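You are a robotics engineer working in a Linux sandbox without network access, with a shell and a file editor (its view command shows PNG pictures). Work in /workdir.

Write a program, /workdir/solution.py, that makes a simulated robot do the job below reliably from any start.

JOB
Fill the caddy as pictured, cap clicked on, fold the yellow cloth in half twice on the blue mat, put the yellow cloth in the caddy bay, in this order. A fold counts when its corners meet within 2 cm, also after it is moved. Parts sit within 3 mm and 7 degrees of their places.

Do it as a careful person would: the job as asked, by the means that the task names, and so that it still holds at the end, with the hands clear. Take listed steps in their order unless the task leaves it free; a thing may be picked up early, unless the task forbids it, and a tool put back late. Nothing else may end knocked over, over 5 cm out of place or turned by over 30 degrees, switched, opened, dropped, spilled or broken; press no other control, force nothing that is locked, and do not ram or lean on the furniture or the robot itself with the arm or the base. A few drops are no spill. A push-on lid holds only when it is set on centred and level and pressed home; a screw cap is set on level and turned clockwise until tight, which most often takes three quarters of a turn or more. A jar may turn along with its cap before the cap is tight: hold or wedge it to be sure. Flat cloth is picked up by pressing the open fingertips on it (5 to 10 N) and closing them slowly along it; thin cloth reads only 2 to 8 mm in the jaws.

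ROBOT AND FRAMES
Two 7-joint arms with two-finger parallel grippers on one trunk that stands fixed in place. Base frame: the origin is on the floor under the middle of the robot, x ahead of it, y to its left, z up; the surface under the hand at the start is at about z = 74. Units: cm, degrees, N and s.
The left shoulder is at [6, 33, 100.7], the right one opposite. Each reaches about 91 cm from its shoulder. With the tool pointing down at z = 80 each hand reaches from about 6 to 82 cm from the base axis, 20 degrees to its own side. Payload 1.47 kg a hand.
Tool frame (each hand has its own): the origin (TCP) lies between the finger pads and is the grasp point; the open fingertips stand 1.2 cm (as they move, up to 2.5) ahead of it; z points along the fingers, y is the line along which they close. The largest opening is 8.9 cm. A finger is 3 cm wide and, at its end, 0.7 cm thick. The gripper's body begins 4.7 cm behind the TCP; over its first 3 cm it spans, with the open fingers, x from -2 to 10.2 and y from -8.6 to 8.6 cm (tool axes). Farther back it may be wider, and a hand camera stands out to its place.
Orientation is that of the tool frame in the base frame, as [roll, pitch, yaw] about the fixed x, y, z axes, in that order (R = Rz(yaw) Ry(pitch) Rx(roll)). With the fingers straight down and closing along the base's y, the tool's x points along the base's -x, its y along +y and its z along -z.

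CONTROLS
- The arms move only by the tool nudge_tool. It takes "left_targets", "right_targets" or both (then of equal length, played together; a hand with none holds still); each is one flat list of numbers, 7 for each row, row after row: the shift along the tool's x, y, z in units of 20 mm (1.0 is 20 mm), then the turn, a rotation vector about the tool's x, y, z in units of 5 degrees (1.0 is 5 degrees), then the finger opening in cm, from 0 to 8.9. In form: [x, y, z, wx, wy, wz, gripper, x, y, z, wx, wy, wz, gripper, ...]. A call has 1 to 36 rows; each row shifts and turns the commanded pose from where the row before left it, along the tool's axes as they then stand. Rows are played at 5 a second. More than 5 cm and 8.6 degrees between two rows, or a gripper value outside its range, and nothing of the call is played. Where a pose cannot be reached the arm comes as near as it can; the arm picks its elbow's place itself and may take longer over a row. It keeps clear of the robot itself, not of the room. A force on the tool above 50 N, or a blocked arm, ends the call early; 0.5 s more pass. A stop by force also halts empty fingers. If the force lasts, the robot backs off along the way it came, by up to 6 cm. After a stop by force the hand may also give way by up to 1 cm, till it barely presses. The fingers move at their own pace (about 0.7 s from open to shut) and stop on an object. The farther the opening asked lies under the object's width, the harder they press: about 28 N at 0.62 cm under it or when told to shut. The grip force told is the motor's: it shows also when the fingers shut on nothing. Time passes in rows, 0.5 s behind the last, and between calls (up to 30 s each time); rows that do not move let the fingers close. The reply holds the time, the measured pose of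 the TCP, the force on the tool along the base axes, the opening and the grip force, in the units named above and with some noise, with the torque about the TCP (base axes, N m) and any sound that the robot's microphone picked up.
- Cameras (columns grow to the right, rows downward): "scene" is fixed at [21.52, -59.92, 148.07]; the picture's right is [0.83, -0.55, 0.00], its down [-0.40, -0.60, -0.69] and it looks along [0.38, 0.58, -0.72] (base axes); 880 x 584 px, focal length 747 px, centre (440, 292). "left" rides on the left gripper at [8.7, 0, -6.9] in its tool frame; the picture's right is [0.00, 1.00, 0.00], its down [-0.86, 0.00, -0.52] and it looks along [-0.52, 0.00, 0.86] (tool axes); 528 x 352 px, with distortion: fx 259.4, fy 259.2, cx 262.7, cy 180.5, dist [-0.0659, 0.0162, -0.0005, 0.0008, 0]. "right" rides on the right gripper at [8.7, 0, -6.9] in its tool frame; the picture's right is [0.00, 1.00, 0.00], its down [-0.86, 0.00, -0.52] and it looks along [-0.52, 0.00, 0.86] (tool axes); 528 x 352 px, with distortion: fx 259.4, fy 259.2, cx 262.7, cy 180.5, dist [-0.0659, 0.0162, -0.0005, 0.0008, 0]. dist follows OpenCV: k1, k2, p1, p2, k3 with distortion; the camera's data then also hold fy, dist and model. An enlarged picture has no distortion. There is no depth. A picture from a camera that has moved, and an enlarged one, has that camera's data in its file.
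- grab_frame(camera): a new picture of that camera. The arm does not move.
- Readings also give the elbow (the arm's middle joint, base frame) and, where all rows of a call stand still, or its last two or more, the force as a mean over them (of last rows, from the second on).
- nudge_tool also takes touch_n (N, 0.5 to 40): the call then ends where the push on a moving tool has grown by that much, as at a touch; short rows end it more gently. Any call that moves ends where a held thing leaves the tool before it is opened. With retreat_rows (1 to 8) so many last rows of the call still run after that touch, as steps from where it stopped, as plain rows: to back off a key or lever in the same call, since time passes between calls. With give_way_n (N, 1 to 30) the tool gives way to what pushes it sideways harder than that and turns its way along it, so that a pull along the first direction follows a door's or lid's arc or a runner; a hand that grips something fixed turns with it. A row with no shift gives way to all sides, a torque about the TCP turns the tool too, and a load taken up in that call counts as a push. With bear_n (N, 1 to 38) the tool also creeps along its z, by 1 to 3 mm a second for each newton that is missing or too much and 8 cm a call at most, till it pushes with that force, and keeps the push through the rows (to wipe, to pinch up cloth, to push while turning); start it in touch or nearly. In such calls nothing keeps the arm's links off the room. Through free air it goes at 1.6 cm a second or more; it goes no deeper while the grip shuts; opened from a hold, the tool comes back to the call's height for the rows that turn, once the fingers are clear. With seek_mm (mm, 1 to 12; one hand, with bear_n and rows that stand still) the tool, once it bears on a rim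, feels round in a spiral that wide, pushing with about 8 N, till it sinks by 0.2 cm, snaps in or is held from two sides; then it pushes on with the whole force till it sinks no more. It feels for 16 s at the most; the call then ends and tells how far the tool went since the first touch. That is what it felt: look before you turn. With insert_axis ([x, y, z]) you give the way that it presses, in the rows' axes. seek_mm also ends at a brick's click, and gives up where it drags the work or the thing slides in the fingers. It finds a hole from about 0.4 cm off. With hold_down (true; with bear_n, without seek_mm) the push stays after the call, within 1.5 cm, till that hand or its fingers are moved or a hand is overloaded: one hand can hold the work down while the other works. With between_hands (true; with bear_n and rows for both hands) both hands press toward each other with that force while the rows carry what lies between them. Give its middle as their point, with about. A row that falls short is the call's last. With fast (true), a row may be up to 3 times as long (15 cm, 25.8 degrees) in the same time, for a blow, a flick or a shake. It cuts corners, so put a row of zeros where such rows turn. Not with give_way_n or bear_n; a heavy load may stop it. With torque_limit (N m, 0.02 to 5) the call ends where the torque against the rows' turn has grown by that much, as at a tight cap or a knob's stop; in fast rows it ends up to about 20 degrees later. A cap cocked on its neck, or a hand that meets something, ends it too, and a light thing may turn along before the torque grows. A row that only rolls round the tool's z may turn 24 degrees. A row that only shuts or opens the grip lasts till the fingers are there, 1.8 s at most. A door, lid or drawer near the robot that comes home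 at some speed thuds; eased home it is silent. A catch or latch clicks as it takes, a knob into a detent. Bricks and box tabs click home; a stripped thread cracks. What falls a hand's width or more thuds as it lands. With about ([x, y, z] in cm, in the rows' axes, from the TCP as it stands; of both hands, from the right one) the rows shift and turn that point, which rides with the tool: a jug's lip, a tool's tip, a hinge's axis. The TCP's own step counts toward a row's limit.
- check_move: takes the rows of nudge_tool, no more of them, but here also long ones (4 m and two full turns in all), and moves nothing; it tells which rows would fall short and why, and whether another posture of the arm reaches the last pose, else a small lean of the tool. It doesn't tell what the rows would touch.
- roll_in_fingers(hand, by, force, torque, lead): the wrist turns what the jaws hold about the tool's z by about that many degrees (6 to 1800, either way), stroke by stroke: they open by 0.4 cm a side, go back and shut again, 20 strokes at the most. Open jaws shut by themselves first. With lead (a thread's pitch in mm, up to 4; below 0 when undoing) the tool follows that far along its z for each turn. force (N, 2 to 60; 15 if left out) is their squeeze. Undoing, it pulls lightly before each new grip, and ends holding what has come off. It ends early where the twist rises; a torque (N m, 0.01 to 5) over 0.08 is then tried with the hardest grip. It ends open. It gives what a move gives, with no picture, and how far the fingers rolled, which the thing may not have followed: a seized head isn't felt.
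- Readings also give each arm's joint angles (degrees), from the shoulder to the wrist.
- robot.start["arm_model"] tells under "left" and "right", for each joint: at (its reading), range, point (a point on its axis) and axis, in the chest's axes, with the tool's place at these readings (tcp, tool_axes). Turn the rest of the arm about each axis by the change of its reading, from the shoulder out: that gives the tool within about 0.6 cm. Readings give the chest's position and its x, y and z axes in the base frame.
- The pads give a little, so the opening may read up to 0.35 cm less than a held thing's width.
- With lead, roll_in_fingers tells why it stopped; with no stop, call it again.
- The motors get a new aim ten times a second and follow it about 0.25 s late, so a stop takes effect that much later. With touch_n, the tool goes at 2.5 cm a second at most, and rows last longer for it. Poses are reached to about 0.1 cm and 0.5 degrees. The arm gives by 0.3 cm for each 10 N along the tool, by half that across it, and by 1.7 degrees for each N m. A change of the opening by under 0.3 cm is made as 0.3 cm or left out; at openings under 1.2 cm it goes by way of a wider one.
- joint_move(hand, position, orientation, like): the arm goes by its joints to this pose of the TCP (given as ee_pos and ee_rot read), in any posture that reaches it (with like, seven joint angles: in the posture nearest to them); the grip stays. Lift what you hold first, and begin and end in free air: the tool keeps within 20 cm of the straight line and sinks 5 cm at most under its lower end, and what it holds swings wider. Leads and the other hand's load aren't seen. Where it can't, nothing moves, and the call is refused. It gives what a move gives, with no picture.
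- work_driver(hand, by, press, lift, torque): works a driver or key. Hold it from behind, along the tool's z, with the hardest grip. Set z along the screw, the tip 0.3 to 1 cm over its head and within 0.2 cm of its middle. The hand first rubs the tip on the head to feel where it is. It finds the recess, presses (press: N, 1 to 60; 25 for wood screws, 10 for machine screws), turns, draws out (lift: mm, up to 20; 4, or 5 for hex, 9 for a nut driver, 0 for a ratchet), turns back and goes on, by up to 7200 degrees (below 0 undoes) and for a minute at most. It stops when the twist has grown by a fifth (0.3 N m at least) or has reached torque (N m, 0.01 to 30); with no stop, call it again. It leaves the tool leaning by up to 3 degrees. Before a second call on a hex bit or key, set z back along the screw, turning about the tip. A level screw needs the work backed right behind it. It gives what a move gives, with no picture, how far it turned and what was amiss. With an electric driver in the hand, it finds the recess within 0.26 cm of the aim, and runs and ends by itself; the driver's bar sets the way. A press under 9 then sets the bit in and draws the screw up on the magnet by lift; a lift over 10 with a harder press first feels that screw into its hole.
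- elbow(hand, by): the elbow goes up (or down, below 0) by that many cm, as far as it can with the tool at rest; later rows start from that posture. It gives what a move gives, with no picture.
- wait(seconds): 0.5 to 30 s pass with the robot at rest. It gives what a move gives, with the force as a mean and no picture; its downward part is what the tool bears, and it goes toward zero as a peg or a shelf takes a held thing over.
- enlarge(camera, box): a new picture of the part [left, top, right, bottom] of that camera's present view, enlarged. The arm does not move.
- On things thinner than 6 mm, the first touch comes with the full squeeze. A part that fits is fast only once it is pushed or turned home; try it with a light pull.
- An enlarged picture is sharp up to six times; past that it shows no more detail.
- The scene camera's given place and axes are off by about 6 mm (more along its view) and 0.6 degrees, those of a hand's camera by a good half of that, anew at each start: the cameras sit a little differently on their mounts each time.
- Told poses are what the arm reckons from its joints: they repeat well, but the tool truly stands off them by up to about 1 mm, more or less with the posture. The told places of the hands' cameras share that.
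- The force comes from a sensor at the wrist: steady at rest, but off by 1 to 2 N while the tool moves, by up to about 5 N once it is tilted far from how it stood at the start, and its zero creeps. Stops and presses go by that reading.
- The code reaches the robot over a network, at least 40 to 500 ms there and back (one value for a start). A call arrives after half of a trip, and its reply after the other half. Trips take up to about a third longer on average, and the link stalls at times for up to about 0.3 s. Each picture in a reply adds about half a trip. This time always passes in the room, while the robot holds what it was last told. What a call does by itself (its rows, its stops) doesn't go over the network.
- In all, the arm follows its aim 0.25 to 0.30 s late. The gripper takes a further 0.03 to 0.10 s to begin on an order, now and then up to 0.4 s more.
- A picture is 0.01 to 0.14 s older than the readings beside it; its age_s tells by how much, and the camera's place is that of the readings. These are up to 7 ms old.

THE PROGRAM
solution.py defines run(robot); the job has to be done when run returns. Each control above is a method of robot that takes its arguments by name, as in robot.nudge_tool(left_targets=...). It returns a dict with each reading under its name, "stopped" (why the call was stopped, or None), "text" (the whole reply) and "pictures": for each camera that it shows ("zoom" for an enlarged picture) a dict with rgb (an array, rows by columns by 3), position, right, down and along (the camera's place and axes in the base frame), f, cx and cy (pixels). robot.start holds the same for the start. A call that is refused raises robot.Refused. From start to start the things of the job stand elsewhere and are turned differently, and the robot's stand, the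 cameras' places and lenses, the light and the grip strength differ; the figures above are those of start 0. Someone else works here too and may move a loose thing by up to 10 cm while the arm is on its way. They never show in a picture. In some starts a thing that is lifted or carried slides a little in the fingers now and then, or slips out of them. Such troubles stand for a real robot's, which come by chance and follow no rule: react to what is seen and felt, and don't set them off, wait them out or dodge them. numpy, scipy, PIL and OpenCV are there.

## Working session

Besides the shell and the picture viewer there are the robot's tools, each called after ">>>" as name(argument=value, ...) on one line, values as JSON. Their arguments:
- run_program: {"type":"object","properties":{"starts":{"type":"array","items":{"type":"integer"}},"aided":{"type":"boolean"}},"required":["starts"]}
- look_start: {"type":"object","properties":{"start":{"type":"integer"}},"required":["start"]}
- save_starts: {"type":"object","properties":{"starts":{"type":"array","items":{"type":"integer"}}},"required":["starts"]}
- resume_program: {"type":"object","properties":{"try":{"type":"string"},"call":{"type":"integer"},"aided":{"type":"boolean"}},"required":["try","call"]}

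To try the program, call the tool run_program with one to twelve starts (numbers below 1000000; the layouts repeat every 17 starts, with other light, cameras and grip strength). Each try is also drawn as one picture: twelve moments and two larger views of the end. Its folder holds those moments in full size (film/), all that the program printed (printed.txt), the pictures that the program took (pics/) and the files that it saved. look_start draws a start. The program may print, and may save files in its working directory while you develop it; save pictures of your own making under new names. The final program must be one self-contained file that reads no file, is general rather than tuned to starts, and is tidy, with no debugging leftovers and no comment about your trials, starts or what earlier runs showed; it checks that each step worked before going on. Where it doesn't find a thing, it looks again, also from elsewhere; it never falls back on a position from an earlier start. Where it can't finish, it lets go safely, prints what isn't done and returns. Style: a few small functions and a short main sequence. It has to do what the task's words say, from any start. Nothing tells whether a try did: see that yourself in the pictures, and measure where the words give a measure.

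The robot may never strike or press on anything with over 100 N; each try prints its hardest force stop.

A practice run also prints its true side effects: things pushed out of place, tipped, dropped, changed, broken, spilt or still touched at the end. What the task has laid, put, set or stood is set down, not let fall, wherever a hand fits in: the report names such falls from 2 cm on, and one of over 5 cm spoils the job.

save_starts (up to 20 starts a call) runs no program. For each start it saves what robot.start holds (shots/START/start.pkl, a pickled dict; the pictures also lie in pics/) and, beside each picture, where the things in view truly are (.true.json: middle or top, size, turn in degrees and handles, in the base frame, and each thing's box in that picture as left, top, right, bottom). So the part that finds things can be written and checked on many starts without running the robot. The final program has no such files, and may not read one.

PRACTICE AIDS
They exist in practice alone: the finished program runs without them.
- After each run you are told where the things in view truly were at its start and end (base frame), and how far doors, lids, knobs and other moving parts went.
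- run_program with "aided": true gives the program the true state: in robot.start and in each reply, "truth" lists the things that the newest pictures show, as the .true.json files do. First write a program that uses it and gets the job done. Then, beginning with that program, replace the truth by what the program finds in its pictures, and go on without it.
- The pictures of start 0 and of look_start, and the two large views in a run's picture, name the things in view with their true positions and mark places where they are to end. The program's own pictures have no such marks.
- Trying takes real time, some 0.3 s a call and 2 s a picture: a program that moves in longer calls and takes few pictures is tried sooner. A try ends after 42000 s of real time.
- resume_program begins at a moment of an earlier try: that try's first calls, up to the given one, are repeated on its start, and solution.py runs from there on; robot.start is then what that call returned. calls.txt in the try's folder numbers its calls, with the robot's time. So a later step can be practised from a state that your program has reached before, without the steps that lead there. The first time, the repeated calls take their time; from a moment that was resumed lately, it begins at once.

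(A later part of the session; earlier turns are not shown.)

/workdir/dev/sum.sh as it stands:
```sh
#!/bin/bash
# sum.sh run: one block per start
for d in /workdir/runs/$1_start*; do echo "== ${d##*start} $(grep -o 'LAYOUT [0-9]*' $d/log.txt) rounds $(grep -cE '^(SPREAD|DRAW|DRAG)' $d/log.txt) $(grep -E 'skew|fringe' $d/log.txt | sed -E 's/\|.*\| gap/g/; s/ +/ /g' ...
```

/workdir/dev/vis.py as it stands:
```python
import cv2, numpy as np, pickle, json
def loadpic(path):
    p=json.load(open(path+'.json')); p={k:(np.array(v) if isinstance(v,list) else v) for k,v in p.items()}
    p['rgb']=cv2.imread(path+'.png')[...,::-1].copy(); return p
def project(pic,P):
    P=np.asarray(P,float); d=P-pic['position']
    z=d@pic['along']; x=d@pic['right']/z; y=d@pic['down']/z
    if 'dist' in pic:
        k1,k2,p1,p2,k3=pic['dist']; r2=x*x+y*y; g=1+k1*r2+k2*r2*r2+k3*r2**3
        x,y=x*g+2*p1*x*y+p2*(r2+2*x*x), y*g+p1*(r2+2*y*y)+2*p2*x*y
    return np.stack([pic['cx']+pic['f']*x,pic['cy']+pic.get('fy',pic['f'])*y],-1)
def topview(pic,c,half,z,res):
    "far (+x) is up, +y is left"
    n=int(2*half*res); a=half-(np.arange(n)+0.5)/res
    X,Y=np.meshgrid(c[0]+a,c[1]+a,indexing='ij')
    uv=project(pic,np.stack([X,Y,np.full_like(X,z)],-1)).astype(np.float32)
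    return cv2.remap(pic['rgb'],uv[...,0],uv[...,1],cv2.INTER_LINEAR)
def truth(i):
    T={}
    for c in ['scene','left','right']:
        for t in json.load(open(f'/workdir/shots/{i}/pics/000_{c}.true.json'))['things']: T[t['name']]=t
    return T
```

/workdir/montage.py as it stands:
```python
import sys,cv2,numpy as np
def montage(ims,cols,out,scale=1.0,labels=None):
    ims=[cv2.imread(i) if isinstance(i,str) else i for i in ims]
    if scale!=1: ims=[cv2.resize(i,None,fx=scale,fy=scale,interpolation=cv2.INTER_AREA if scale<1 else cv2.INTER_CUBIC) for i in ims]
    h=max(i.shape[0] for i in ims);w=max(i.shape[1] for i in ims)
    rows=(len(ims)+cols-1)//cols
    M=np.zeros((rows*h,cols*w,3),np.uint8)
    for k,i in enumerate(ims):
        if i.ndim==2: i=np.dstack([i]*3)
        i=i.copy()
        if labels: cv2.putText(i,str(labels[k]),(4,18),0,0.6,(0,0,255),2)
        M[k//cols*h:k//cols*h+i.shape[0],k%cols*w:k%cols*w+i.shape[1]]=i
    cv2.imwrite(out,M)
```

>>> run_program(starts=[16,5,8,13,0,1,2,3,4,11,14,9], aided=true)

```text
start 16: the program ran to its end; ended at 813 s after 353 calls; force stops 0; side effects: none; picture: runs/054_start16/film.png
truly, at the start (base frame, cm): white caddy middle [67.2, -6.1, 75.4], turned -1.0 degrees; screen spray middle [49.5, -29.3, 79.3], turned -112.0 degrees; dust brush middle [43.5, -14.9, 78.4], turned -113.0 degrees; swab tube middle [49.6, -15.7, 78.0], turned 63.0 degrees; cleaning putty pot middle [47.7, -4.4, 76.1], turned -67.0 degrees; spray cap middle [64.8, -27.1, 75.4], turned 135.0 degrees; yellow cloth middle [61.5, 50.0, 75.7], its own corners [[63.6, 56.7, 74.1], [58.1, 50.5, 74.1], [56.8, 38.8, 74.3], [72.3, 53.2, 74.1]], 26% lying open; blue mat top [60.2, 18.5, 74.1], turned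 -90.0 degrees; caddy bay top [67.1, -9.6, 74.5], turned -1.0 degrees; white charging lead middle [52.6, -36.5, 74.2]; caddy leaflet middle [89.8, 16.5, 87.3], turned -90.0 degrees; wide white plug middle [64.0, -33.8, 74.4], turned -90.0 degrees; slim white plug middle [64.0, -39.2, 74.4], turned -90.0 degrees; black charging lead middle [52.6, -47.5, 74.2]
truly, at the end (base frame, cm): white caddy middle [67.2, -6.1, 75.4], turned -1.0 degrees; screen spray middle [49.5, -29.3, 79.3], turned -112.0 degrees; dust brush middle [43.5, -14.9, 78.4], turned -113.0 degrees; swab tube middle [49.6, -15.7, 78.0], turned 63.0 degrees; cleaning putty pot middle [47.7, -4.4, 76.1], turned -67.0 degrees; spray cap middle [64.8, -27.1, 75.4], turned 135.0 degrees; yellow cloth middle [57.9, 25.4, 74.4], its own corners [[43.8, 10.7, 74.2], [44.7, 39.0, 74.2], [67.3, 40.2, 74.7], [66.9, 11.1, 75.0]], 87% lying open; blue mat top [60.2, 18.5, 74.1], turned -90.0 degrees; caddy bay top [67.1, -9.6, 74.5], turned -1.0 degrees; marker pen middle [24.0, 68.6, 86.9], turned 5.0 degrees; white charging lead middle [52.6, -36.5, 74.2]; wide white plug middle [64.0, -33.8, 74.4], turned -90.0 degrees; black charging lead middle [52.6, -47.5, 74.2]; slim white plug middle [64.0, -39.2, 74.4], turned -90.0 degrees; desk fan speed dial middle [20.9, 82.2, 90.7], turned to 0.0 degrees (shut 0.0, open 120.0); wide black plug middle [64.0, -44.8, 74.4], turned -90.0 degrees
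truly, parts that move: desk fan speed dial turns from 0 (shut) to 120 (open) degrees: 0 at the start, 0 to 0 on the way, 0 at the end

start 5: the program ran to its end; ended at 758 s after 361 calls; force stops 0; side effects: none; picture: runs/054_start5/film.png
truly, at the start (base frame, cm): white caddy middle [64.8, -13.2, 75.3], turned -93.0 degrees; screen spray middle [43.5, -29.3, 79.3], turned 145.0 degrees; dust brush middle [46.2, -22.3, 78.4], turned -58.0 degrees; swab tube middle [50.5, -27.7, 78.0], turned -115.0 degrees; cleaning putty pot middle [44.9, -10.1, 76.1], turned -86.0 degrees; spray cap middle [44.2, -16.3, 75.4], turned 38.0 degrees; yellow cloth middle [63.6, 51.4, 75.7], its own corners [[68.3, 56.6, 74.4], [60.3, 53.8, 74.1], [55.4, 42.1, 74.6], [74.6, 50.2, 74.1]], 27% lying open; blue mat top [60.2, 18.5, 74.1], turned -90.0 degrees; caddy bay top [61.3, -13.0, 74.4], turned -93.0 degrees; white charging lead middle [52.6, -36.5, 74.2]
truly, at the end (base frame, cm): white caddy middle [64.8, -13.2, 75.3], turned -93.0 degrees; screen spray middle [43.5, -29.3, 79.3], turned 145.0 degrees; dust brush middle [46.2, -22.3, 78.4], turned -58.0 degrees; swab tube middle [50.5, -27.7, 78.0], turned -115.0 degrees; cleaning putty pot middle [44.9, -10.1, 76.1], turned -86.0 degrees; spray cap middle [44.2, -16.3, 75.4], turned 38.0 degrees; yellow cloth middle [46.3, 15.6, 75.1], its own corners [[53.5, 30.8, 74.2], [51.0, 19.9, 74.4], [45.3, 7.9, 74.3], [51.0, 17.6, 74.2]], 33% lying open; blue mat top [60.2, 18.5, 74.1], turned -90.0 degrees; caddy bay top [61.3, -13.0, 74.4], turned -93.0 degrees; marker pen middle [24.0, 68.6, 86.9], turned 5.0 degrees; white charging lead middle [52.6, -36.5, 74.2]; wide white plug middle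 [64.0, -33.8, 74.4], turned -90.0 degrees; black charging lead middle [52.6, -47.5, 74.2]; slim white plug middle [64.0, -39.2, 74.4], turned -90.0 degrees; wide black plug middle [64.0, -44.8, 74.4], turned -90.0 degrees

start 8: the program ran to its end; ended at 949 s after 395 calls; force stops 0; side effects: none; picture: runs/054_start8/film.png
truly, at the start (base frame, cm): white caddy middle [74.5, -17.4, 75.4], turned -172.0 degrees; screen spray middle [60.0, -42.5, 79.3], turned 134.0 degrees; dust brush middle [56.6, -29.3, 78.4], turned -128.0 degrees; swab tube middle [53.4, -40.6, 78.0], turned -23.0 degrees; cleaning putty pot middle [58.9, -19.3, 76.1], turned -179.0 degrees; spray cap middle [83.0, -37.7, 75.4], turned 76.0 degrees; yellow cloth middle [74.4, 23.8, 75.7], its own corners [[79.6, 29.6, 74.7], [70.9, 26.5, 74.1], [64.3, 13.8, 74.2], [85.1, 21.1, 74.2]], 29% lying open; blue mat top [70.2, 3.5, 74.1], turned -90.0 degrees; caddy bay top [74.0, -13.9, 74.6], turned -172.0 degrees; white charging lead middle [62.6, -51.5, 74.2]; wide white plug middle [74.0, -48.8, 74.4], turned -90.0 degrees
truly, at the end (base frame, cm): white caddy middle [74.5, -17.4, 75.4], turned -172.0 degrees; screen spray middle [60.0, -42.5, 79.3], turned 134.0 degrees; dust brush middle [56.6, -29.3, 78.4], turned -128.0 degrees; swab tube middle [53.4, -40.6, 78.0], turned -23.0 degrees; cleaning putty pot middle [58.9, -19.3, 76.1], turned -179.0 degrees; spray cap middle [83.0, -37.7, 75.4], turned 76.0 degrees; yellow cloth middle [60.3, 11.8, 75.0], its own corners [[51.3, 10.3, 74.3], [68.1, 24.3, 74.1], [70.2, 23.6, 75.0], [60.2, 7.1, 74.2]], 36% lying open; blue mat top [70.2, 3.5, 74.1], turned -90.0 degrees; caddy bay top [74.0, -13.9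, 74.6], turned -172.0 degrees; desk fan middle [32.1, 74.1, 105.9], turned -10.0 degrees

start 13: the program ran to its end; ended at 788 s after 360 calls; force stops 0; side effects: none; picture: runs/054_start13/film.png
truly, at the start (base frame, cm): white caddy middle [65.5, -16.8, 75.4], turned -175.0 degrees; screen spray middle [47.9, -36.8, 79.3], turned -136.0 degrees; dust brush middle [54.2, -34.5, 78.4], turned -116.0 degrees; swab tube middle [50.0, -19.3, 78.0], turned 7.0 degrees; cleaning putty pot middle [43.5, -14.7, 76.1], turned 47.0 degrees; spray cap middle [68.0, -37.7, 75.4], turned -49.0 degrees; yellow cloth middle [55.9, 35.5, 75.9], its own corners [[59.7, 40.3, 74.2], [51.3, 35.4, 74.2], [48.6, 26.2, 74.5], [67.0, 35.5, 74.1]], 26% lying open; blue mat top [60.2, 8.5, 74.1], turned -90.0 degrees; caddy bay top [65.2, -13.3, 74.5], turned -175.0 degrees; purple charging lead middle [52.6, -68.5, 74.2]; black charging lead middle [52.6, -57.5, 74.2]; wide purple plug middle [64.0, -65.8, 74.4], turned -90.0 degrees; slim purple plug middle [64.1, -71.2, 74.4], turned -90.0 degrees; slim black plug middle [64.0, -60.2, 74.4], turned -90.0 degrees; white charging lead middle [52.6, -46.5, 74.2]; wide black plug middle [64.0, -54.8, 74.4], turned -90.0 degrees
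truly, at the end (base frame, cm): white caddy middle [65.5, -16.8, 75.4], turned -175.0 degrees; screen spray middle [47.9, -36.8, 79.3], turned -136.0 degrees; dust brush middle [54.2, -34.5, 78.4], turned -116.0 degrees; swab tube middle [50.0, -19.3, 78.0], turned 7.0 degrees; cleaning putty pot middle [43.5, -14.7, 76.1], turned 47.0 degrees; spray cap middle [68.0, -37.7, 75.4], turned -49.0 degrees; yellow cloth middle [58.8, 11.6, 74.5], its own corners [[47.4, -5.1, 74.9], [44.2, 23.0, 75.0], [66.3, 28.2, 74.5], [68.4, 3.2, 75.6]], 80% lying open; blue mat top [60.2, 8.5, 74.1], turned -90.0 degrees; caddy bay top [65.2, -13.3, 74.5], turned -175.0 degrees; marker pen middle [24.0, 58.6, 86.9], turned 5.0 degrees; desk fan speed dial middle [20.8, 72.2, 90.7], turned to 0.0 degrees (shut 0.0, open 120.0); desk fan vanes middle [21.3, 75.0, 112.5], turned to 0.0 degrees (shut 0.0, open 180.0); desk fan middle [22.1, 79.1, 105.9], turned -10.0 degrees; white charging lead middle [52.6, -46.5, 74.2]; wide white plug middle [64.0, -43.8, 74.4], turned -90.0 degrees; slim white plug middle [64.0, -49.2, 74.4], turned -90.0 degrees
truly, parts that move: desk fan speed dial turns from 0 (shut) to 120 (open) degrees: 0 at the start, 0 to 0 on the way, 0 at the end; desk fan vanes turns from 0 (shut) to 180 (open) degrees: 0 at the start, 0 to 0 on the way, 0 at the end

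start 0: the program ran to its end; ended at 740 s after 316 calls; force stops 0; side effects: none; picture: runs/054_start0/film.png
truly, at the start (base frame, cm): white caddy middle [55.7, -9.9, 75.4], turned 7.0 degrees; screen spray middle [49.9, -32.0, 79.3], turned -61.0 degrees; dust brush middle [41.4, -20.9, 78.4], turned -99.0 degrees; swab tube middle [66.6, -30.2, 78.0], turned 61.0 degrees; cleaning putty pot middle [38.6, -13.2, 76.1], turned -60.0 degrees; spray cap middle [43.7, -30.2, 75.4], turned -171.0 degrees; yellow cloth middle [59.8, 38.2, 75.8], its own corners [[63.3, 43.2, 74.1], [55.2, 40.1, 74.1], [53.0, 28.9, 74.2], [70.9, 39.2, 74.1]], 27% lying open; blue mat top [55.2, 13.5, 74.1], turned -90.0 degrees; caddy bay top [56.1, -13.3, 74.5], turned 7.0 degrees; white charging lead middle [47.6, -41.5, 74.2]; wide white plug middle [59.0, -38.8, 74.4], turned -90.0 degrees
truly, at the end (base frame, cm): white caddy middle [55.7, -9.9, 75.4], turned 7.0 degrees; screen spray middle [49.9, -32.0, 79.3], turned -61.0 degrees; dust brush middle [41.4, -20.9, 78.4], turned -99.0 degrees; swab tube middle [66.6, -30.2, 78.0], turned 61.0 degrees; cleaning putty pot middle [38.6, -13.2, 76.1], turned -60.0 degrees; spray cap middle [43.7, -30.2, 75.4], turned -171.0 degrees; yellow cloth middle [55.1, 21.9, 74.9], its own corners [[51.2, 14.1, 74.7], [59.6, 11.5, 75.3], [58.8, 33.9, 74.4], [47.6, 33.5, 74.2]], 57% lying open; blue mat top [55.2, 13.5, 74.1], turned -90.0 degrees; caddy bay top [56.1, -13.3, 74.5], turned 7.0 degrees; marker pen middle [19.0, 63.6, 86.9], turned 5.0 degrees; white charging lead middle [47.6, -41.5, 74.2]; wide white plug middle [59.0, -38.8, 74.4], turned -90.0 degrees; slim white plug middle [59.0, -44.2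, 74.4], turned -90.0 degrees; black charging lead middle [47.6, -52.5, 74.2]; desk fan middle [17.1, 84.1, 105.9], turned -10.0 degrees; blue cased phone middle [73.2, -40.1, 78.9], turned -90.0 degrees

start 1: the program ran to its end; ended at 684 s after 314 calls; force stops 0; side effects: none; picture: runs/054_start1/film.png
truly, at the start (base frame, cm): white caddy middle [51.6, -12.5, 75.4], turned 175.0 degrees; screen spray middle [48.1, -31.0, 79.3], turned -137.0 degrees; dust brush middle [34.2, -30.2, 78.4], turned -90.0 degrees; swab tube middle [36.2, -22.2, 78.0], turned -93.0 degrees; cleaning putty pot middle [36.6, -15.0, 76.1], turned -91.0 degrees; spray cap middle [58.1, -30.9, 75.4], turned 18.0 degrees; yellow cloth middle [50.4, 28.5, 75.8], its own corners [[53.9, 35.2, 74.5], [46.8, 30.5, 74.1], [43.9, 16.6, 74.2], [61.3, 29.4, 74.2]], 27% lying open; blue mat top [50.2, 8.5, 74.1], turned -90.0 degrees; caddy bay top [51.8, -9.0, 74.6], turned 175.0 degrees; wide white plug middle [54.0, -43.8, 74.4], turned -90.0 degrees; white charging lead middle [42.6, -46.5, 74.2]; caddy leaflet middle [79.6, 6.6, 87.3], turned -88.0 degrees; blue cased phone middle [68.2, -45.1, 78.9], turned -90.0 degrees; slim white plug middle [54.0, -49.2, 74.4], turned -90.0 degrees
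truly, at the end (base frame, cm): white caddy middle [51.6, -12.5, 75.4], turned 175.0 degrees; screen spray middle [48.1, -31.0, 79.3], turned -137.0 degrees; dust brush middle [34.2, -30.2, 78.4], turned -90.0 degrees; swab tube middle [36.2, -22.2, 78.0], turned -93.0 degrees; cleaning putty pot middle [36.6, -15.0, 76.1], turned -91.0 degrees; spray cap middle [58.1, -30.9, 75.4], turned 18.0 degrees; yellow cloth middle [46.7, 20.2, 74.5], its own corners [[32.5, 5.9, 74.8], [37.6, 28.5, 74.3], [54.6, 29.1, 75.4], [54.2, 7.5, 74.4]], 74% lying open; blue mat top [50.2, 8.5, 74.1], turned -90.0 degrees; caddy bay top [51.8, -9.0, 74.6], turned 175.0 degrees; white charging lead middle [42.6, -46.5, 74.2]; wide white plug middle [54.0, -43.8, 74.4], turned -90.0 degrees; desk fan middle [12.1, 79.1, 105.9], turned -10.0 degrees; slim white plug middle [54.0, -49.2, 74.4], turned -90.0 degrees; wide black plug middle [54.0, -54.8, 74.4], turned -90.0 degrees; black charging lead middle [42.6, -57.5, 74.2]

start 2: the program ran to its end; ended at 782 s after 321 calls; force stops 0; side effects: none; picture: runs/054_start2/film.png
truly, at the start (base frame, cm): white caddy middle [71.5, -26.7, 75.3], turned 90.0 degrees; screen spray middle [50.6, -35.0, 79.3], turned 127.0 degrees; dust brush middle [51.7, -14.4, 78.4], turned -119.0 degrees; swab tube middle [51.9, -19.1, 78.0], turned 110.0 degrees; cleaning putty pot middle [46.2, -15.1, 76.1], turned -90.0 degrees; spray cap middle [52.1, -25.4, 75.4], turned -150.0 degrees; yellow cloth middle [62.4, 31.7, 75.7], its own corners [[65.4, 38.8, 74.5], [58.8, 32.9, 74.1], [58.2, 20.0, 74.2], [72.8, 32.6, 74.1]], 25% lying open; blue mat top [60.2, 8.5, 74.1], turned -90.0 degrees; caddy bay top [75.0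, -26.7, 74.4], turned 90.0 degrees; wide white plug middle [64.0, -43.8, 74.4], turned -90.0 degrees; white charging lead middle [52.6, -46.5, 74.2]; slim white plug middle [64.0, -49.2, 74.4], turned -90.0 degrees; blue cased phone middle [78.2, -45.1, 78.9], turned -90.0 degrees; wide black plug middle [64.0, -54.8, 74.4], turned -90.0 degrees; black charging lead middle [52.6, -57.5, 74.2]; red cased phone middle [78.2, -55.5, 78.9], turned -90.0 degrees
truly, at the end (base frame, cm): white caddy middle [71.5, -26.7, 75.3], turned 90.0 degrees; screen spray middle [50.6, -35.0, 79.3], turned 127.0 degrees; dust brush middle [51.7, -14.4, 78.4], turned -119.0 degrees; swab tube middle [51.9, -19.1, 78.0], turned 110.0 degrees; cleaning putty pot middle [46.2, -15.1, 76.1], turned -90.0 degrees; spray cap middle [52.1, -25.4, 75.4], turned -150.0 degrees; yellow cloth middle [48.1, 5.8, 75.1], its own corners [[43.8, 7.8, 74.9], [43.4, -3.9, 75.3], [60.7, 10.4, 74.4], [53.3, 22.1, 74.2]], 41% lying open; blue mat top [60.2, 8.5, 74.1], turned -90.0 degrees; caddy bay top [75.0, -26.7, 74.4], turned 90.0 degrees; marker pen middle [24.0, 58.6, 86.9], turned 5.0 degrees; desk fan speed dial middle [20.8, 72.2, 90.7], turned to 0.0 degrees (shut 0.0, open 120.0); desk fan vanes middle [21.3, 75.0, 112.5], turned to 0.0 degrees (shut 0.0, open 180.0); desk fan middle [22.1, 79.1, 105.9], turned -10.0 degrees; ink pad middle [5.0, 63.6, 86.8], turned 0.0 degrees; white charging lead middle [52.6, -46.5, 74.2]; wide white plug middle [64.0, -43.8, 74.4], turned -90.0 degrees
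truly, parts that move: desk fan speed dial turns from 0 (shut) to 120 (open) degrees: 0 at the start, 0 to 0 on the way, 0 at the end; desk fan vanes turns from 0 (shut) to 180 (open) degrees: 0 at the start, 0 to 0 on the way, 0 at the end

start 3: the program ran to its end; ended at 834 s after 368 calls; force stops 0; side effects: none; picture: runs/054_start3/film.png
truly, at the start (base frame, cm): white caddy middle [47.9, -19.4, 75.3], turned -88.0 degrees; screen spray middle [35.5, -35.0, 79.3], turned -30.0 degrees; dust brush middle [31.2, -22.0, 78.4], turned -90.0 degrees; swab tube middle [29.4, -14.8, 78.0], turned -55.0 degrees; cleaning putty pot middle [28.9, -27.8, 76.1], turned -117.0 degrees; spray cap middle [43.3, -35.9, 75.4], turned 68.0 degrees; yellow cloth middle [48.3, 37.9, 75.4], its own corners [[53.7, 42.8, 74.1], [44.8, 40.5, 74.1], [37.4, 30.2, 74.2], [58.9, 34.9, 74.1]], 29% lying open; blue mat top [45.2, 13.5, 74.1], turned -90.0 degrees; caddy bay top [44.4, -19.5, 74.4], turned -88.0 degrees; wide white plug middle [49.0, -38.8, 74.4], turned -90.0 degrees; white charging lead middle [37.6, -41.5, 74.2]; blue cased phone middle [63.2, -40.1, 78.9], turned -90.0 degrees; slim white plug middle [49.0, -44.2, 74.4], turned -90.0 degrees; caddy leaflet middle [74.9, 12.5, 87.3], turned -91.0 degrees; wide black plug middle [49.0, -49.8, 74.4], turned -90.0 degrees; black charging lead middle [37.6, -52.5, 74.2]
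truly, at the end (base frame, cm): white caddy middle [47.9, -19.4, 75.3], turned -88.0 degrees; screen spray middle [35.5, -35.0, 79.3], turned -30.0 degrees; dust brush middle [31.2, -22.0, 78.4], turned -90.0 degrees; swab tube middle [29.4, -14.8, 78.0], turned -55.0 degrees; cleaning putty pot middle [28.9, -27.8, 76.1], turned -117.0 degrees; spray cap middle [43.3, -35.9, 75.4], turned 68.0 degrees; yellow cloth middle [47.3, 11.7, 74.7], its own corners [[59.3, 25.4, 74.2], [57.5, -0.6, 74.9], [34.3, -3.2, 74.8], [33.2, 21.4, 75.4]], 79% lying open; blue mat top [45.2, 13.5, 74.1], turned -90.0 degrees; caddy bay top [44.4, -19.5, 74.4], turned -88.0 degrees; wide white plug middle [49.0, -38.8, 74.4], turned -90.0 degrees; white charging lead middle [37.6, -41.5, 74.2]; slim white plug middle [49.0, -44.2, 74.4], turned -90.0 degrees; wide black plug middle [49.0, -49.8, 74.4], turned -90.0 degrees; black charging lead middle [37.6, -52.5, 74.2]; red cased phone middle [63.2, -50.5, 78.9], turned -90.0 degrees; slim black plug middle [49.0, -55.2, 74.4], turned -90.0 degrees

start 4: the program ran to its end; ended at 893 s after 361 calls; force stops 0; side effects: none; picture: runs/054_start4/film.png
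truly, at the start (base frame, cm): white caddy middle [64.4, -28.7, 75.3], turned 97.0 degrees; screen spray middle [45.0, -40.2, 79.3], turned -88.0 degrees; dust brush middle [42.9, -20.1, 78.4], turned -89.0 degrees; swab tube middle [44.6, -28.2, 78.0], turned 89.0 degrees; cleaning putty pot middle [62.3, -13.5, 76.2], turned 93.0 degrees; spray cap middle [45.1, -33.6, 75.4], turned -102.0 degrees; yellow cloth middle [60.0, 38.2, 75.6], its own corners [[63.1, 44.7, 74.1], [56.6, 39.7, 74.1], [56.0, 26.6, 74.2], [71.2, 41.2, 74.1]], 27% lying open; blue mat top [60.2, 8.5, 74.1], turned -90.0 degrees; caddy bay top [67.9, -28.3, 74.4], turned 97.0 degrees; white charging lead middle [52.6, -46.5, 74.2]
truly, at the end (base frame, cm): white caddy middle [64.4, -28.7, 75.3], turned 97.0 degrees; screen spray middle [45.0, -40.2, 79.3], turned -88.0 degrees; dust brush middle [42.9, -20.1, 78.4], turned -89.0 degrees; swab tube middle [44.6, -28.2, 78.0], turned 89.0 degrees; cleaning putty pot middle [62.3, -13.5, 76.2], turned 93.0 degrees; spray cap middle [45.1, -33.6, 75.4], turned -102.0 degrees; yellow cloth middle [54.7, 11.3, 75.1], its own corners [[59.0, 27.3, 75.4], [58.2, 15.2, 75.0], [45.1, -6.6, 74.2], [60.4, 13.5, 74.2]], 37% lying open; blue mat top [60.2, 8.5, 74.1], turned -90.0 degrees; caddy bay top [67.9, -28.3, 74.4], turned 97.0 degrees; marker pen middle [24.0, 58.6, 86.9], turned 5.0 degrees; desk fan speed dial middle [20.8, 72.2, 90.7], turned to 0.0 degrees (shut 0.0, open 120.0); desk fan vanes middle [21.3, 75.0, 112.5], turned to 0.0 degrees (shut 0.0, open 180.0); desk fan middle [22.1, 79.1, 105.9], turned -10.0 degrees; ink pad middle [5.0, 63.6, 86.8], turned 0.0 degrees; white charging lead middle [52.6, -46.5, 74.2]; wide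 white plug middle [64.0, -43.8, 74.4], turned -90.0 degrees
truly, parts that move: desk fan speed dial turns from 0 (shut) to 120 (open) degrees: 0 at the start, 0 to 0 on the way, 0 at the end; desk fan vanes turns from 0 (shut) to 180 (open) degrees: 0 at the start, 0 to 0 on the way, 0 at the end

start 11: the program ran to its end; ended at 912 s after 357 calls; force stops 0; side effects: none; picture: runs/054_start11/film.png
truly, at the start (base frame, cm): white caddy middle [74.7, -28.3, 75.3], turned -90.0 degrees; screen spray middle [62.8, -43.4, 79.3], turned -25.0 degrees; dust brush middle [56.2, -32.0, 78.4], turned -90.0 degrees; swab tube middle [53.4, -27.6, 78.0], turned 25.0 degrees; cleaning putty pot middle [55.0, -21.2, 76.1], turned -150.0 degrees; spray cap middle [55.0, -37.2, 75.4], turned -67.0 degrees; yellow cloth middle [73.0, 25.7, 75.7], its own corners [[73.8, 33.2, 74.1], [68.7, 26.3, 74.1], [68.9, 14.8, 74.2], [82.0, 29.2, 74.1]], 26% lying open; blue mat top [70.2, 3.5, 74.1], turned -90.0 degrees; caddy bay top [71.2, -28.3, 74.4], turned -90.0 degrees; white charging lead middle [62.6, -51.5, 74.2]; wide white plug middle [74.0, -48.8, 74.4], turned -90.0 degrees; marker pen middle [34.0, 53.6, 86.9], turned 5.0 degrees; slim white plug middle [74.0, -54.2, 74.4], turned -90.0 degrees
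truly, at the end (base frame, cm): white caddy middle [74.7, -28.3, 75.3], turned -90.0 degrees; screen spray middle [62.8, -43.4, 79.3], turned -25.0 degrees; dust brush middle [56.2, -32.0, 78.4], turned -90.0 degrees; swab tube middle [53.4, -27.6, 78.0], turned 25.0 degrees; cleaning putty pot middle [55.0, -21.2, 76.1], turned -150.0 degrees; spray cap middle [55.0, -37.2, 75.4], turned -67.0 degrees; yellow cloth middle [58.7, 13.1, 74.9], its own corners [[58.2, -4.3, 74.2], [65.3, 14.2, 74.5], [67.3, 30.8, 74.8], [65.9, 15.3, 74.3]], 37% lying open; blue mat top [70.2, 3.5, 74.1], turned -90.0 degrees; caddy bay top [71.2, -28.3, 74.4], turned -90.0 degrees; marker pen middle [34.0, 53.6, 86.9], turned 5.0 degrees; ink pad middle [15.0, 58.6, 86.8], turned 0.0 degrees; desk fan middle [32.1, 74.1, 105.9], turned -10.0 degrees

start 14: the program ran to its end; ended at 866 s after 390 calls; force stops 0; side effects: none; picture: runs/054_start14/film.png
truly, at the start (base frame, cm): white caddy middle [74.7, -18.3, 75.3], turned -90.0 degrees; screen spray middle [72.1, -32.1, 79.3], turned -104.0 degrees; dust brush middle [54.4, -22.4, 78.4], turned -67.0 degrees; swab tube middle [55.6, -17.7, 78.0], turned -111.0 degrees; cleaning putty pot middle [55.2, -10.3, 76.1], turned -42.0 degrees; spray cap middle [57.3, -30.6, 75.4], turned -116.0 degrees; yellow cloth middle [66.6, 41.5, 75.8], its own corners [[69.8, 47.5, 74.5], [62.2, 43.2, 74.1], [60.1, 30.7, 76.1], [78.1, 41.8, 74.2]], 27% lying open; blue mat top [70.2, 13.5, 74.1], turned -90.0 degrees; caddy bay top [71.2, -18.3, 74.4], turned -90.0 degrees
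truly, at the end (base frame, cm): white caddy middle [74.7, -18.3, 75.3], turned -90.0 degrees; screen spray middle [72.1, -32.1, 79.3], turned -104.0 degrees; dust brush middle [54.4, -22.4, 78.4], turned -67.0 degrees; swab tube middle [55.6, -17.7, 78.0], turned -111.0 degrees; cleaning putty pot middle [55.2, -10.3, 76.1], turned -42.0 degrees; spray cap middle [57.3, -30.6, 75.4], turned -116.0 degrees; yellow cloth middle [66.5, 11.9, 74.4], its own corners [[72.3, 23.5, 75.3], [52.4, 26.1, 74.2], [53.3, -3.3, 74.2], [74.4, -2.1, 74.8]], 84% lying open; blue mat top [70.2, 13.5, 74.1], turned -90.0 degrees; caddy bay top [71.2, -18.3, 74.4], turned -90.0 degrees; desk fan middle [32.1, 84.1, 105.9], turned -10.0 degrees; white charging lead middle [62.6, -41.5, 74.2]

start 9: the program ran to its end; ended at 784 s after 353 calls; force stops 0; side effects: none; picture: runs/054_start9/film.png
truly, at the start (base frame, cm): white caddy middle [53.7, -9.4, 75.4], turned 176.0 degrees; screen spray middle [39.8, -29.0, 79.3], turned 63.0 degrees; dust brush middle [37.0, -15.8, 78.4], turned -107.0 degrees; swab tube middle [35.9, -22.1, 78.0], turned -57.0 degrees; cleaning putty pot middle [35.2, -10.5, 76.1], turned -87.0 degrees; spray cap middle [55.8, -30.6, 75.4], turned 45.0 degrees; yellow cloth middle [47.3, 41.6, 75.9], its own corners [[52.0, 47.0, 74.1], [44.3, 44.3, 74.1], [40.1, 30.7, 75.1], [58.0, 41.9, 74.1]], 25% lying open; blue mat top [50.2, 13.5, 74.1], turned -90.0 degrees; caddy bay top [53.9, -5.9, 74.6], turned 176.0 degrees; wide white plug middle [54.0, -38.8, 74.4], turned -90.0 degrees; white charging lead middle [42.6, -41.5, 74.2]; caddy leaflet middle [78.8, 11.8, 87.3], turned -90.0 degrees; blue cased phone middle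 [68.2, -40.1, 78.9], turned -90.0 degrees; slim white plug middle [54.0, -44.2, 74.4], turned -90.0 degrees
truly, at the end (base frame, cm): white caddy middle [53.7, -9.4, 75.4], turned 176.0 degrees; screen spray middle [39.8, -29.0, 79.3], turned 63.0 degrees; dust brush middle [37.0, -15.8, 78.4], turned -107.0 degrees; swab tube middle [35.9, -22.1, 78.0], turned -57.0 degrees; cleaning putty pot middle [35.2, -10.5, 76.1], turned -87.0 degrees; spray cap middle [55.8, -30.6, 75.4], turned 45.0 degrees; yellow cloth middle [38.3, 17.1, 75.7], its own corners [[38.3, 27.1, 74.2], [49.0, 16.1, 75.5], [46.9, 21.9, 75.6], [41.3, 25.2, 74.2]], 25% lying open; blue mat top [50.2, 13.5, 74.1], turned -90.0 degrees; caddy bay top [53.9, -5.9, 74.6], turned 176.0 degrees; marker pen middle [14.0, 63.6, 86.9], turned 5.0 degrees; white charging lead middle [42.6, -41.5, 74.2]; wide white plug middle [54.0, -38.8, 74.4], turned -90.0 degrees; slim white plug middle [54.0, -44.2, 74.4], turned -90.0 degrees; blue cased phone middle [68.2, -40.1, 78.9], turned -90.0 degrees; wide black plug middle [54.0, -49.8, 74.4], turned -90.0 degrees; black charging lead middle [42.6, -52.5, 74.2]
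truly, parts that move: desk fan speed dial turns from 0 (shut) to 120 (open) degrees: 0 at the start, 0 to 0 on the way, 0 at the end; desk fan vanes turns from 0 (shut) to 180 (open) degrees: 0 at the start, 0 to 0 on the way, 0 at the end
```

```bash
cd /workdir && for s in 16 5 8 13 0 1 2 3 4 11 14 9; do echo "$s: $(grep -E '^(SPREAD|DRAW|DRAG|FOLD1|UPSET|BAY)| SEE |extent [0-9.]+$' runs/054_start$s/log.txt | awk '/ SEE /{for(i=1;i<=NF;i++) if($i=="area") a=$(i+1)} /^  extent/{e=$2} /^SPREAD/{printf "[%s]S ",a} /^DRAW/{printf "[%s/%d]D%s ",a,e,substr($2,1,1)} /^DRAG/{printf "G "} /^FOLD1/{printf "[%s]FOLD ",a} /^BAY/{printf "BAY "} /^UPSET/{printf "!%s_%s ",$2,$3}')"; done; dev/sum.sh 054 | grep -v forced | cut -c1-260
```

```text
16: G [350]S [746]S [754]FOLD !stopped_in [424/21]Dl [317/28]Dl [348]S [675]S [757]FOLD !stopped_in [420/21]Dl [272/24]Dl [346/28]Dl [345]S [266/23]Dl [244]S [231/19]Dl [271/31]Dl [291/28]Dl [380]S 
5: G [316]S [569]S [749]S [721]FOLD BAY !forced_after [212/17]Dl [282/28]Dl [258/32]Dl [294/28]Dl [353/32]Dl [455/33]Dl [274]S [382]S [480/24]Dl [320]S [278]S [242/23]Dl [234/31]Dl 
8: G [422]S [804]S [769]S [761]S [715]FOLD BAY !forced_after [216/16]Dr [166/13]Dl [257/17]Dl [355/32]Dl [352]S [632]S [765]FOLD !forced_after [209/16]Dl [214/15]Dl [306/25]Dl [338/28]Dl [274/22]Dl [189/22]Dl 
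13: G [303]S [658]S [762]FOLD BAY !forced_after [219/16]Dl [273/18]Dl [386/26]Dl [487/29]Dl [308/26]Dl [280/24]Dl [342/28]Dl [285/28]Dl [282/29]Dl [266/35]Dl [253/27]Dl [342]S [244]S [592]S 
0: G [314]S [529]S [461]S [754]S [724]FOLD !forced_after [213/16]Dl [256/20]Dl !stopped_in [257/20]Dl [460]S [579]S [595]S [567]S [572]S [615]S [572]S [479]S [501]S 
1: G [355]S [725]S [759]FOLD !forced_after [207/16]Dl [225/19]Dl [383/31]Dl [383/30]Dl [411/32]Dl [313/30]Dl [459]S [457]S [566]S [626]S [480]S [531]S [594]S [635]S 
2: G [268]S [377]S [672]S [707]FOLD !forced_after [209/16]Dl [244/19]Dl [292/32]Dl [316/31]Dl [241/33]Dl [247]S [215]S [256/19]Dl [262/29]Dl [216/23]Dl [333/29]Dl [315/30]Dl [373/32]Dl 
3: G [409]S [741]S [765]FOLD !forced_after [210/16]Dl [231/20]Dl [337]S [524]S [729]S [759]S [765]FOLD !forced_after [210/16]Dl [214/21]Dl !the_cloth [213/22]Dl [290]S [256]S [777]S [617]S [566]S 
4: G [417]S [730]S [767]FOLD !forced_after [210/16]Dl [244/19]Dl !stopped_in [246/20]Dl [311/31]Dl [383/32]Dl [400/29]Dl [302]S [544]S [748]FOLD !forced_after [211/16]Dl [214/18]Dl [394/31]Dl [292/30]Dl [281/32]Dl [277/28]Dl 
11: G [428]S [804]S [733]S [786]S [729]S [755]FOLD !forced_after [211/16]Dl [207/20]Dl [378]S [514]S [713]S [727]S [718]S [721]FOLD !forced_after [210/16]Dl [234/19]Dl [281/30]Dl !the_cloth [277/32]Dl !stopped_in 
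14: G [403]S [708]S [762]FOLD !forced_after [208/16]Dl [224/18]Dl [315]S [581]S [755]FOLD !the_first [413/19]Dl [376]S [317/23]Dl [396]S [771]S [755]FOLD !forced_after [210/16]Dl [197/20]Dl [361]S [762]S [750]S 
9: G [274]S [601]S [702]S [725]S [717]FOLD !forced_after [211/16]Dl [235/20]Dl !the_cloth [239/21]Dl !the_cloth [239/23]Dl !stopped_in [237/24]Dl [409/25]Dl [402/31]Dl [585]S [529]S [717]S [760]S [724]FOLD !forced_after [212/16]Dl 
== 0 LAYOUT 0 rounds 17  skew 1.25; skew -1.05; fringe 0.63 g 0.7/0.8; END (too many rounds)
UPSET stopped in row 3 (left hand): the held thing left the tool l w0.00 f20 Fz0 r w8.88 f0 Fz0 g 14.7/14.8
== 1 LAYOUT 1 rounds 17  skew -1.49; fringe 0.31 g 0.5/0.7; END (too many rounds)
== 11 LAYOUT 11 rounds 17  skew 3.35; skew 1.76; skew -1.26; fringe 0.91 g 1.7/1.8; skew 0.31; skew -0.85; fringe 0.54 g 0.6/1.8; END (too many rounds)
UPSET the cloth is not in the fingers l w0.00 f22 Fz0 r w8.89 f0 Fz0 g 32.4/32.4
UPSET stopped in row 3 (left hand): the held thing left the tool l w0.00 f21 Fz0 r w8.89 f0 Fz0 g 36.3/36.3
== 13 LAYOUT 13 rounds 17  skew -0.84; fringe 0.88 g 0.9/1.5; fringe 1.13 g 1.3/1.7; END (too many rounds)
== 14 LAYOUT 14 rounds 17  skew -0.77; fringe 0.83 g 0.5/1.1; skew -0.13; skew 0.86; skew -0.76; fringe 0.67 g 0.7/0.8; skew 0.45; END (too many rounds)
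UPSET the first fold is not even l w8.88 f0 Fz-0 r w8.88 f0 Fz-1 g 29.5/29.5
== 16 LAYOUT 16 rounds 17  skew -1.52; skew -1.55; END (too many rounds)
UPSET stopped in row 8 (left hand): the arm was blocked (forearm on something outside) l w4.81 f0 Fz0 r w8.88 f0 Fz0 g 29.6/29.7
UPSET stopped in row 8 (left hand): the arm was blocked (forearm on something outside) l w4.83 f0 Fz2 r w8.88 f0 Fz-1 g 29.0/29.1
== 2 LAYOUT 2 rounds 17  skew -1.21; fringe 0.80 g 0.8/0.9; END (too many rounds)
== 3 LAYOUT 3 rounds 17  skew -1.12; fringe 0.60 g 0.5/1.0; skew 1.34; skew -0.27; fringe 0.68 g 0.8/1.4; END (too many rounds)
UPSET the cloth is not in the fingers l w0.00 f23 Fz-1 r w8.88 f0 Fz0 g 10.5/10.5
== 4 LAYOUT 4 rounds 17  skew -1.67; fringe 0.62 g 0.6/1.1; skew -3.37; fringe 0.93 g 1.2/1.3; END (too many rounds)
UPSET stopped in row 3 (left hand): the held thing left the tool l w0.00 f23 Fz-0 r w8.88 f0 Fz0 g 11.2/11.2
== 5 LAYOUT 5 rounds 17  skew 2.27; skew -0.78; fringe 0.57 g 0.4/0.7; fringe 0.44 g 0.5/0.7; END (too many rounds)
== 8 LAYOUT 8 rounds 17  skew 1.04; skew -0.25; fringe 0.45 g 0.5/0.6; fringe 0.66 g 1.0/1.2; skew -0.39; fringe 1.14 g 1.0/1.1; END (too many rounds)
== 9 LAYOUT 9 rounds 17  skew 1.73; skew -1.00; fringe 0.65 g 0.8/1.0; skew -0.46; fringe 1.29 g 1.4/2.0; END (too many rounds)
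UPSET the cloth is not in the fingers l w0.00 f1 Fz0 r w8.89 f0 Fz-0 g 12.8/12.8
UPSET the cloth is not in the fingers l w0.00 f22 Fz0 r w8.89 f0 Fz-0 g 12.9/12.9
UPSET stopped in row 3 (left hand): the held thing left the tool l w0.00 f0 Fz0 r w8.89 f0 Fz-0 g 12.7/12.7
```

```bash
cd /workdir && python3 dev/rounds.py 054:5:5 054:13:4 054:2:5 && grep -B3 -A3 -E "^EDGE" runs/054_start16/log.txt | cut -c1-220 | head -30; grep -hE "^EDGE" runs/054_start*/log.txt | cut -c1-40 | awk '{print $2, int($3), $4}' | sort | uniq -c
```

```text
   !! None left hand would fall short: row 3, 4, 5, 6, 7, 8, 9, 10, 11 (row 3: the arm would meet the robot's body; short by 4.3 cm and 0.0 degrees; another post
   !! None left hand would fall short: row 3, 4, 5, 6, 7, 8, 9, 10, 11 (row 3: the arm would meet the robot's body; short by 2.3 cm and 0.0 degrees; another post
   !! None left hand would fall short: row 4 (row 4: joint 4, 7 at its end (1 is at the shoulder); short by 0.4 cm and 1.0 degrees; another posture of the arm re
EDGE left 19.97708682561554 40 |67.4,14.3,0.5 38.3,14.5,-0.2 37.8,15.5,-1.1 66.7,14.7,0.3| gap 29.6/29.7
   !! 204.3 stopped in row 8 (left hand): the arm was blocked (forearm on something outside); the commanded pose is now th
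UPSET stopped in row 8 (left hand): the arm was blocked (forearm on something outside); the commanded pose is now the measured one l w4.81 f0 Fz0 r w8.88 f0 Fz0 |67.4,14.3,0.5 38.3,14.5,-0.2 37.8,15.5,-1.1 66.7,14.7,0.3|
  SEE [52.45 21.77] area 424 w 14.68 d 30.00 full 0.963 turn -0.0 |67.4,14.3,0.5 38.3,14.5,-0.2 37.8,15.5,-1.1 66.7,14.7,0.3| gap 29.6/29.7 219.7 18:40 #13
--
   !! None left hand would fall short: row 3, 4, 5, 6, 7, 8, 9, 10, 11 (row 3: the arm would meet the robot's body; short by 4.6 cm and 0.0 degrees; another post
   !! None left hand would fall short: row 3, 4, 5, 6, 7, 8, 9, 10, 11 (row 3: the arm would meet the robot's body; short by 1.2 cm and 0.0 degrees; another post
   !! None left hand would fall short: row 4 (row 4: joint 4, 7 at its end (1 is at the shoulder); short by 0.4 cm and 1.0 degrees; another posture of the arm re
EDGE left 20.112964192567354 40 |67.1,14.5,0.8 65.8,15.6,1.1 38.1,15.2,-0.9 38.2,14.3,-1.0| gap 29.0/29.1
   !! 441.9 stopped in row 8 (left hand): the arm was blocked (forearm on something outside); the commanded pose is now th
UPSET stopped in row 8 (left hand): the arm was blocked (forearm on something outside); the commanded pose is now the measured one l w4.83 f0 Fz2 r w8.88 f0 Fz-1 |67.1,14.5,0.8 65.8,15.6,1.1 38.1,15.2,-0.9 38.2,14.3,-1.0
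  SEE [52.44 21.76] area 420 w 15.00 d 29.99 full 0.933 turn 0.0 |67.1,14.5,0.8 65.8,15.6,1.1 38.1,15.2,-0.9 38.2,14.3,-1.0| gap 29.0/29.1 456.0 19:00 #22
      1 left 19 40
      1 left 20 40
      1 left 7 45
      9 left 8 45
      1 left 9 40
      1 right 12 40
      2 right 15 35
      1 right 15 45
      2 right 8 35
      2 right 8 45
      1 right 9 45
```

View /workdir/tmp/m.png

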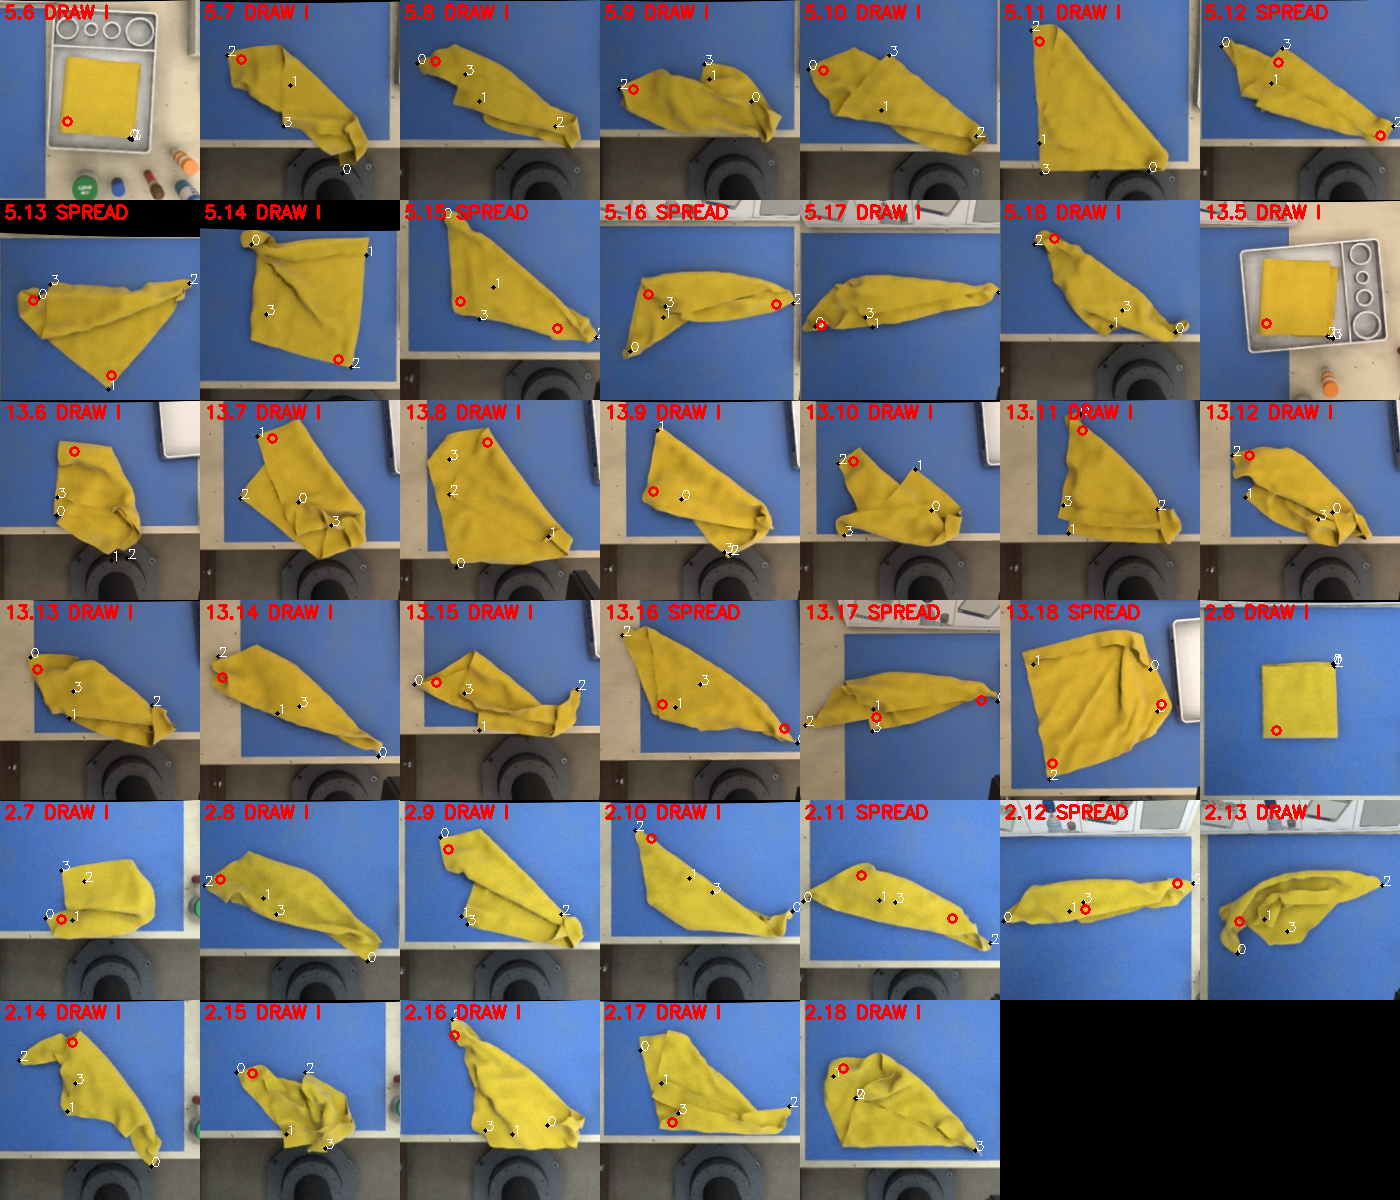

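```bash
cd /workdir && python3 dev/rounds.py 054:0:9 054:1:9 054:9:6 054:3:11 054:11:13; grep -E "^SPREAD|taut" runs/054_start0/log.txt | tail -14 | sed -E 's/Pinch\(spot=array//g; s/, lean=array//g; s/(yaw=-?[0-9]+)\.[0-9]+/\1/g' | cut -c1-170
```

```text
SPREAD -90 doubt -0.04 (([41.42, 30.91]), yaw=91([0., 0.])), ([42.1 ,  7.86]), yaw=81([0., 0.]))) (90, 90) 23.06304670699094
  taut 23.499999999999996 |39.8,21.7,8.2 38.9,11.1,27.3 38.7,35.8,27.1 41.1,33.2,3.7| gap 24.7/32.4
SPREAD -90 doubt 0.21 (([62.31, 34.18]), yaw=93([0., 0.])), ([62.08, 12.36]), yaw=69([ 3.81, 10.32]))) (90, 0) 21.82334903305959
  taut 19.45 |39.4,10.6,9.3 37.0,12.4,30.5 39.1,33.3,29.7 38.7,31.9,6.3| gap 22.7/31.1
SPREAD -90 doubt 0.29 (([43.75, 29.1 ]), yaw=97([0., 0.])), ([47.1 , 10.87]), yaw=108([0., 0.]))) (90, 90) 18.5330457379363
  taut 17.94 |35.4,13.8,26.9 42.7,15.1,3.3 39.7,33.6,3.5 38.5,32.7,27.2| gap 20.3/31.0
SPREAD -90 doubt 0.04 (([62.69, 31.72]), yaw=88([0., 0.])), ([61.43, 11.83]), yaw=72([2.76, 8.57]))) (90, 90) 19.92882052626653
  taut 20.460000000000004 |37.8,5.1,30.4 38.2,9.7,7.2 38.0,33.9,6.3 39.1,33.7,30.0| gap 28.8/37.6
SPREAD 180 doubt -0.44 (([45.1 , 32.84]), yaw=83([0., 0.])), ([45.19, 10.47]), yaw=85([0., 0.]))) (90, 90) 22.375370136194295
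  taut 22.84 |44.6,16.9,8.1 38.0,10.8,26.5 39.0,34.2,24.6 41.3,34.4,6.6| gap 23.8/31.0
SPREAD 180 doubt -1.82 (([47.01, 33.09]), yaw=91([0., 0.])), ([51.42, 10.61]), yaw=147([0., 0.]))) (90, 90) 22.915027195374748
  taut 22.900000000000002 |39.0,9.9,28.4 40.1,9.6,8.4 40.9,32.5,7.1 39.2,34.4,24.4| gap 24.8/31.1
SPREAD -90 doubt -0.20 (([47.25, 31.43]), yaw=93([0., 0.])), ([48.23,  8.9 ]), yaw=88([0., 0.]))) (90, 90) 22.553693362987143
  taut 22.750000000000004 |44.8,18.6,10.4 37.9,10.8,27.0 39.2,34.3,24.8 41.7,35.9,7.1| gap 25.4/32.3
```

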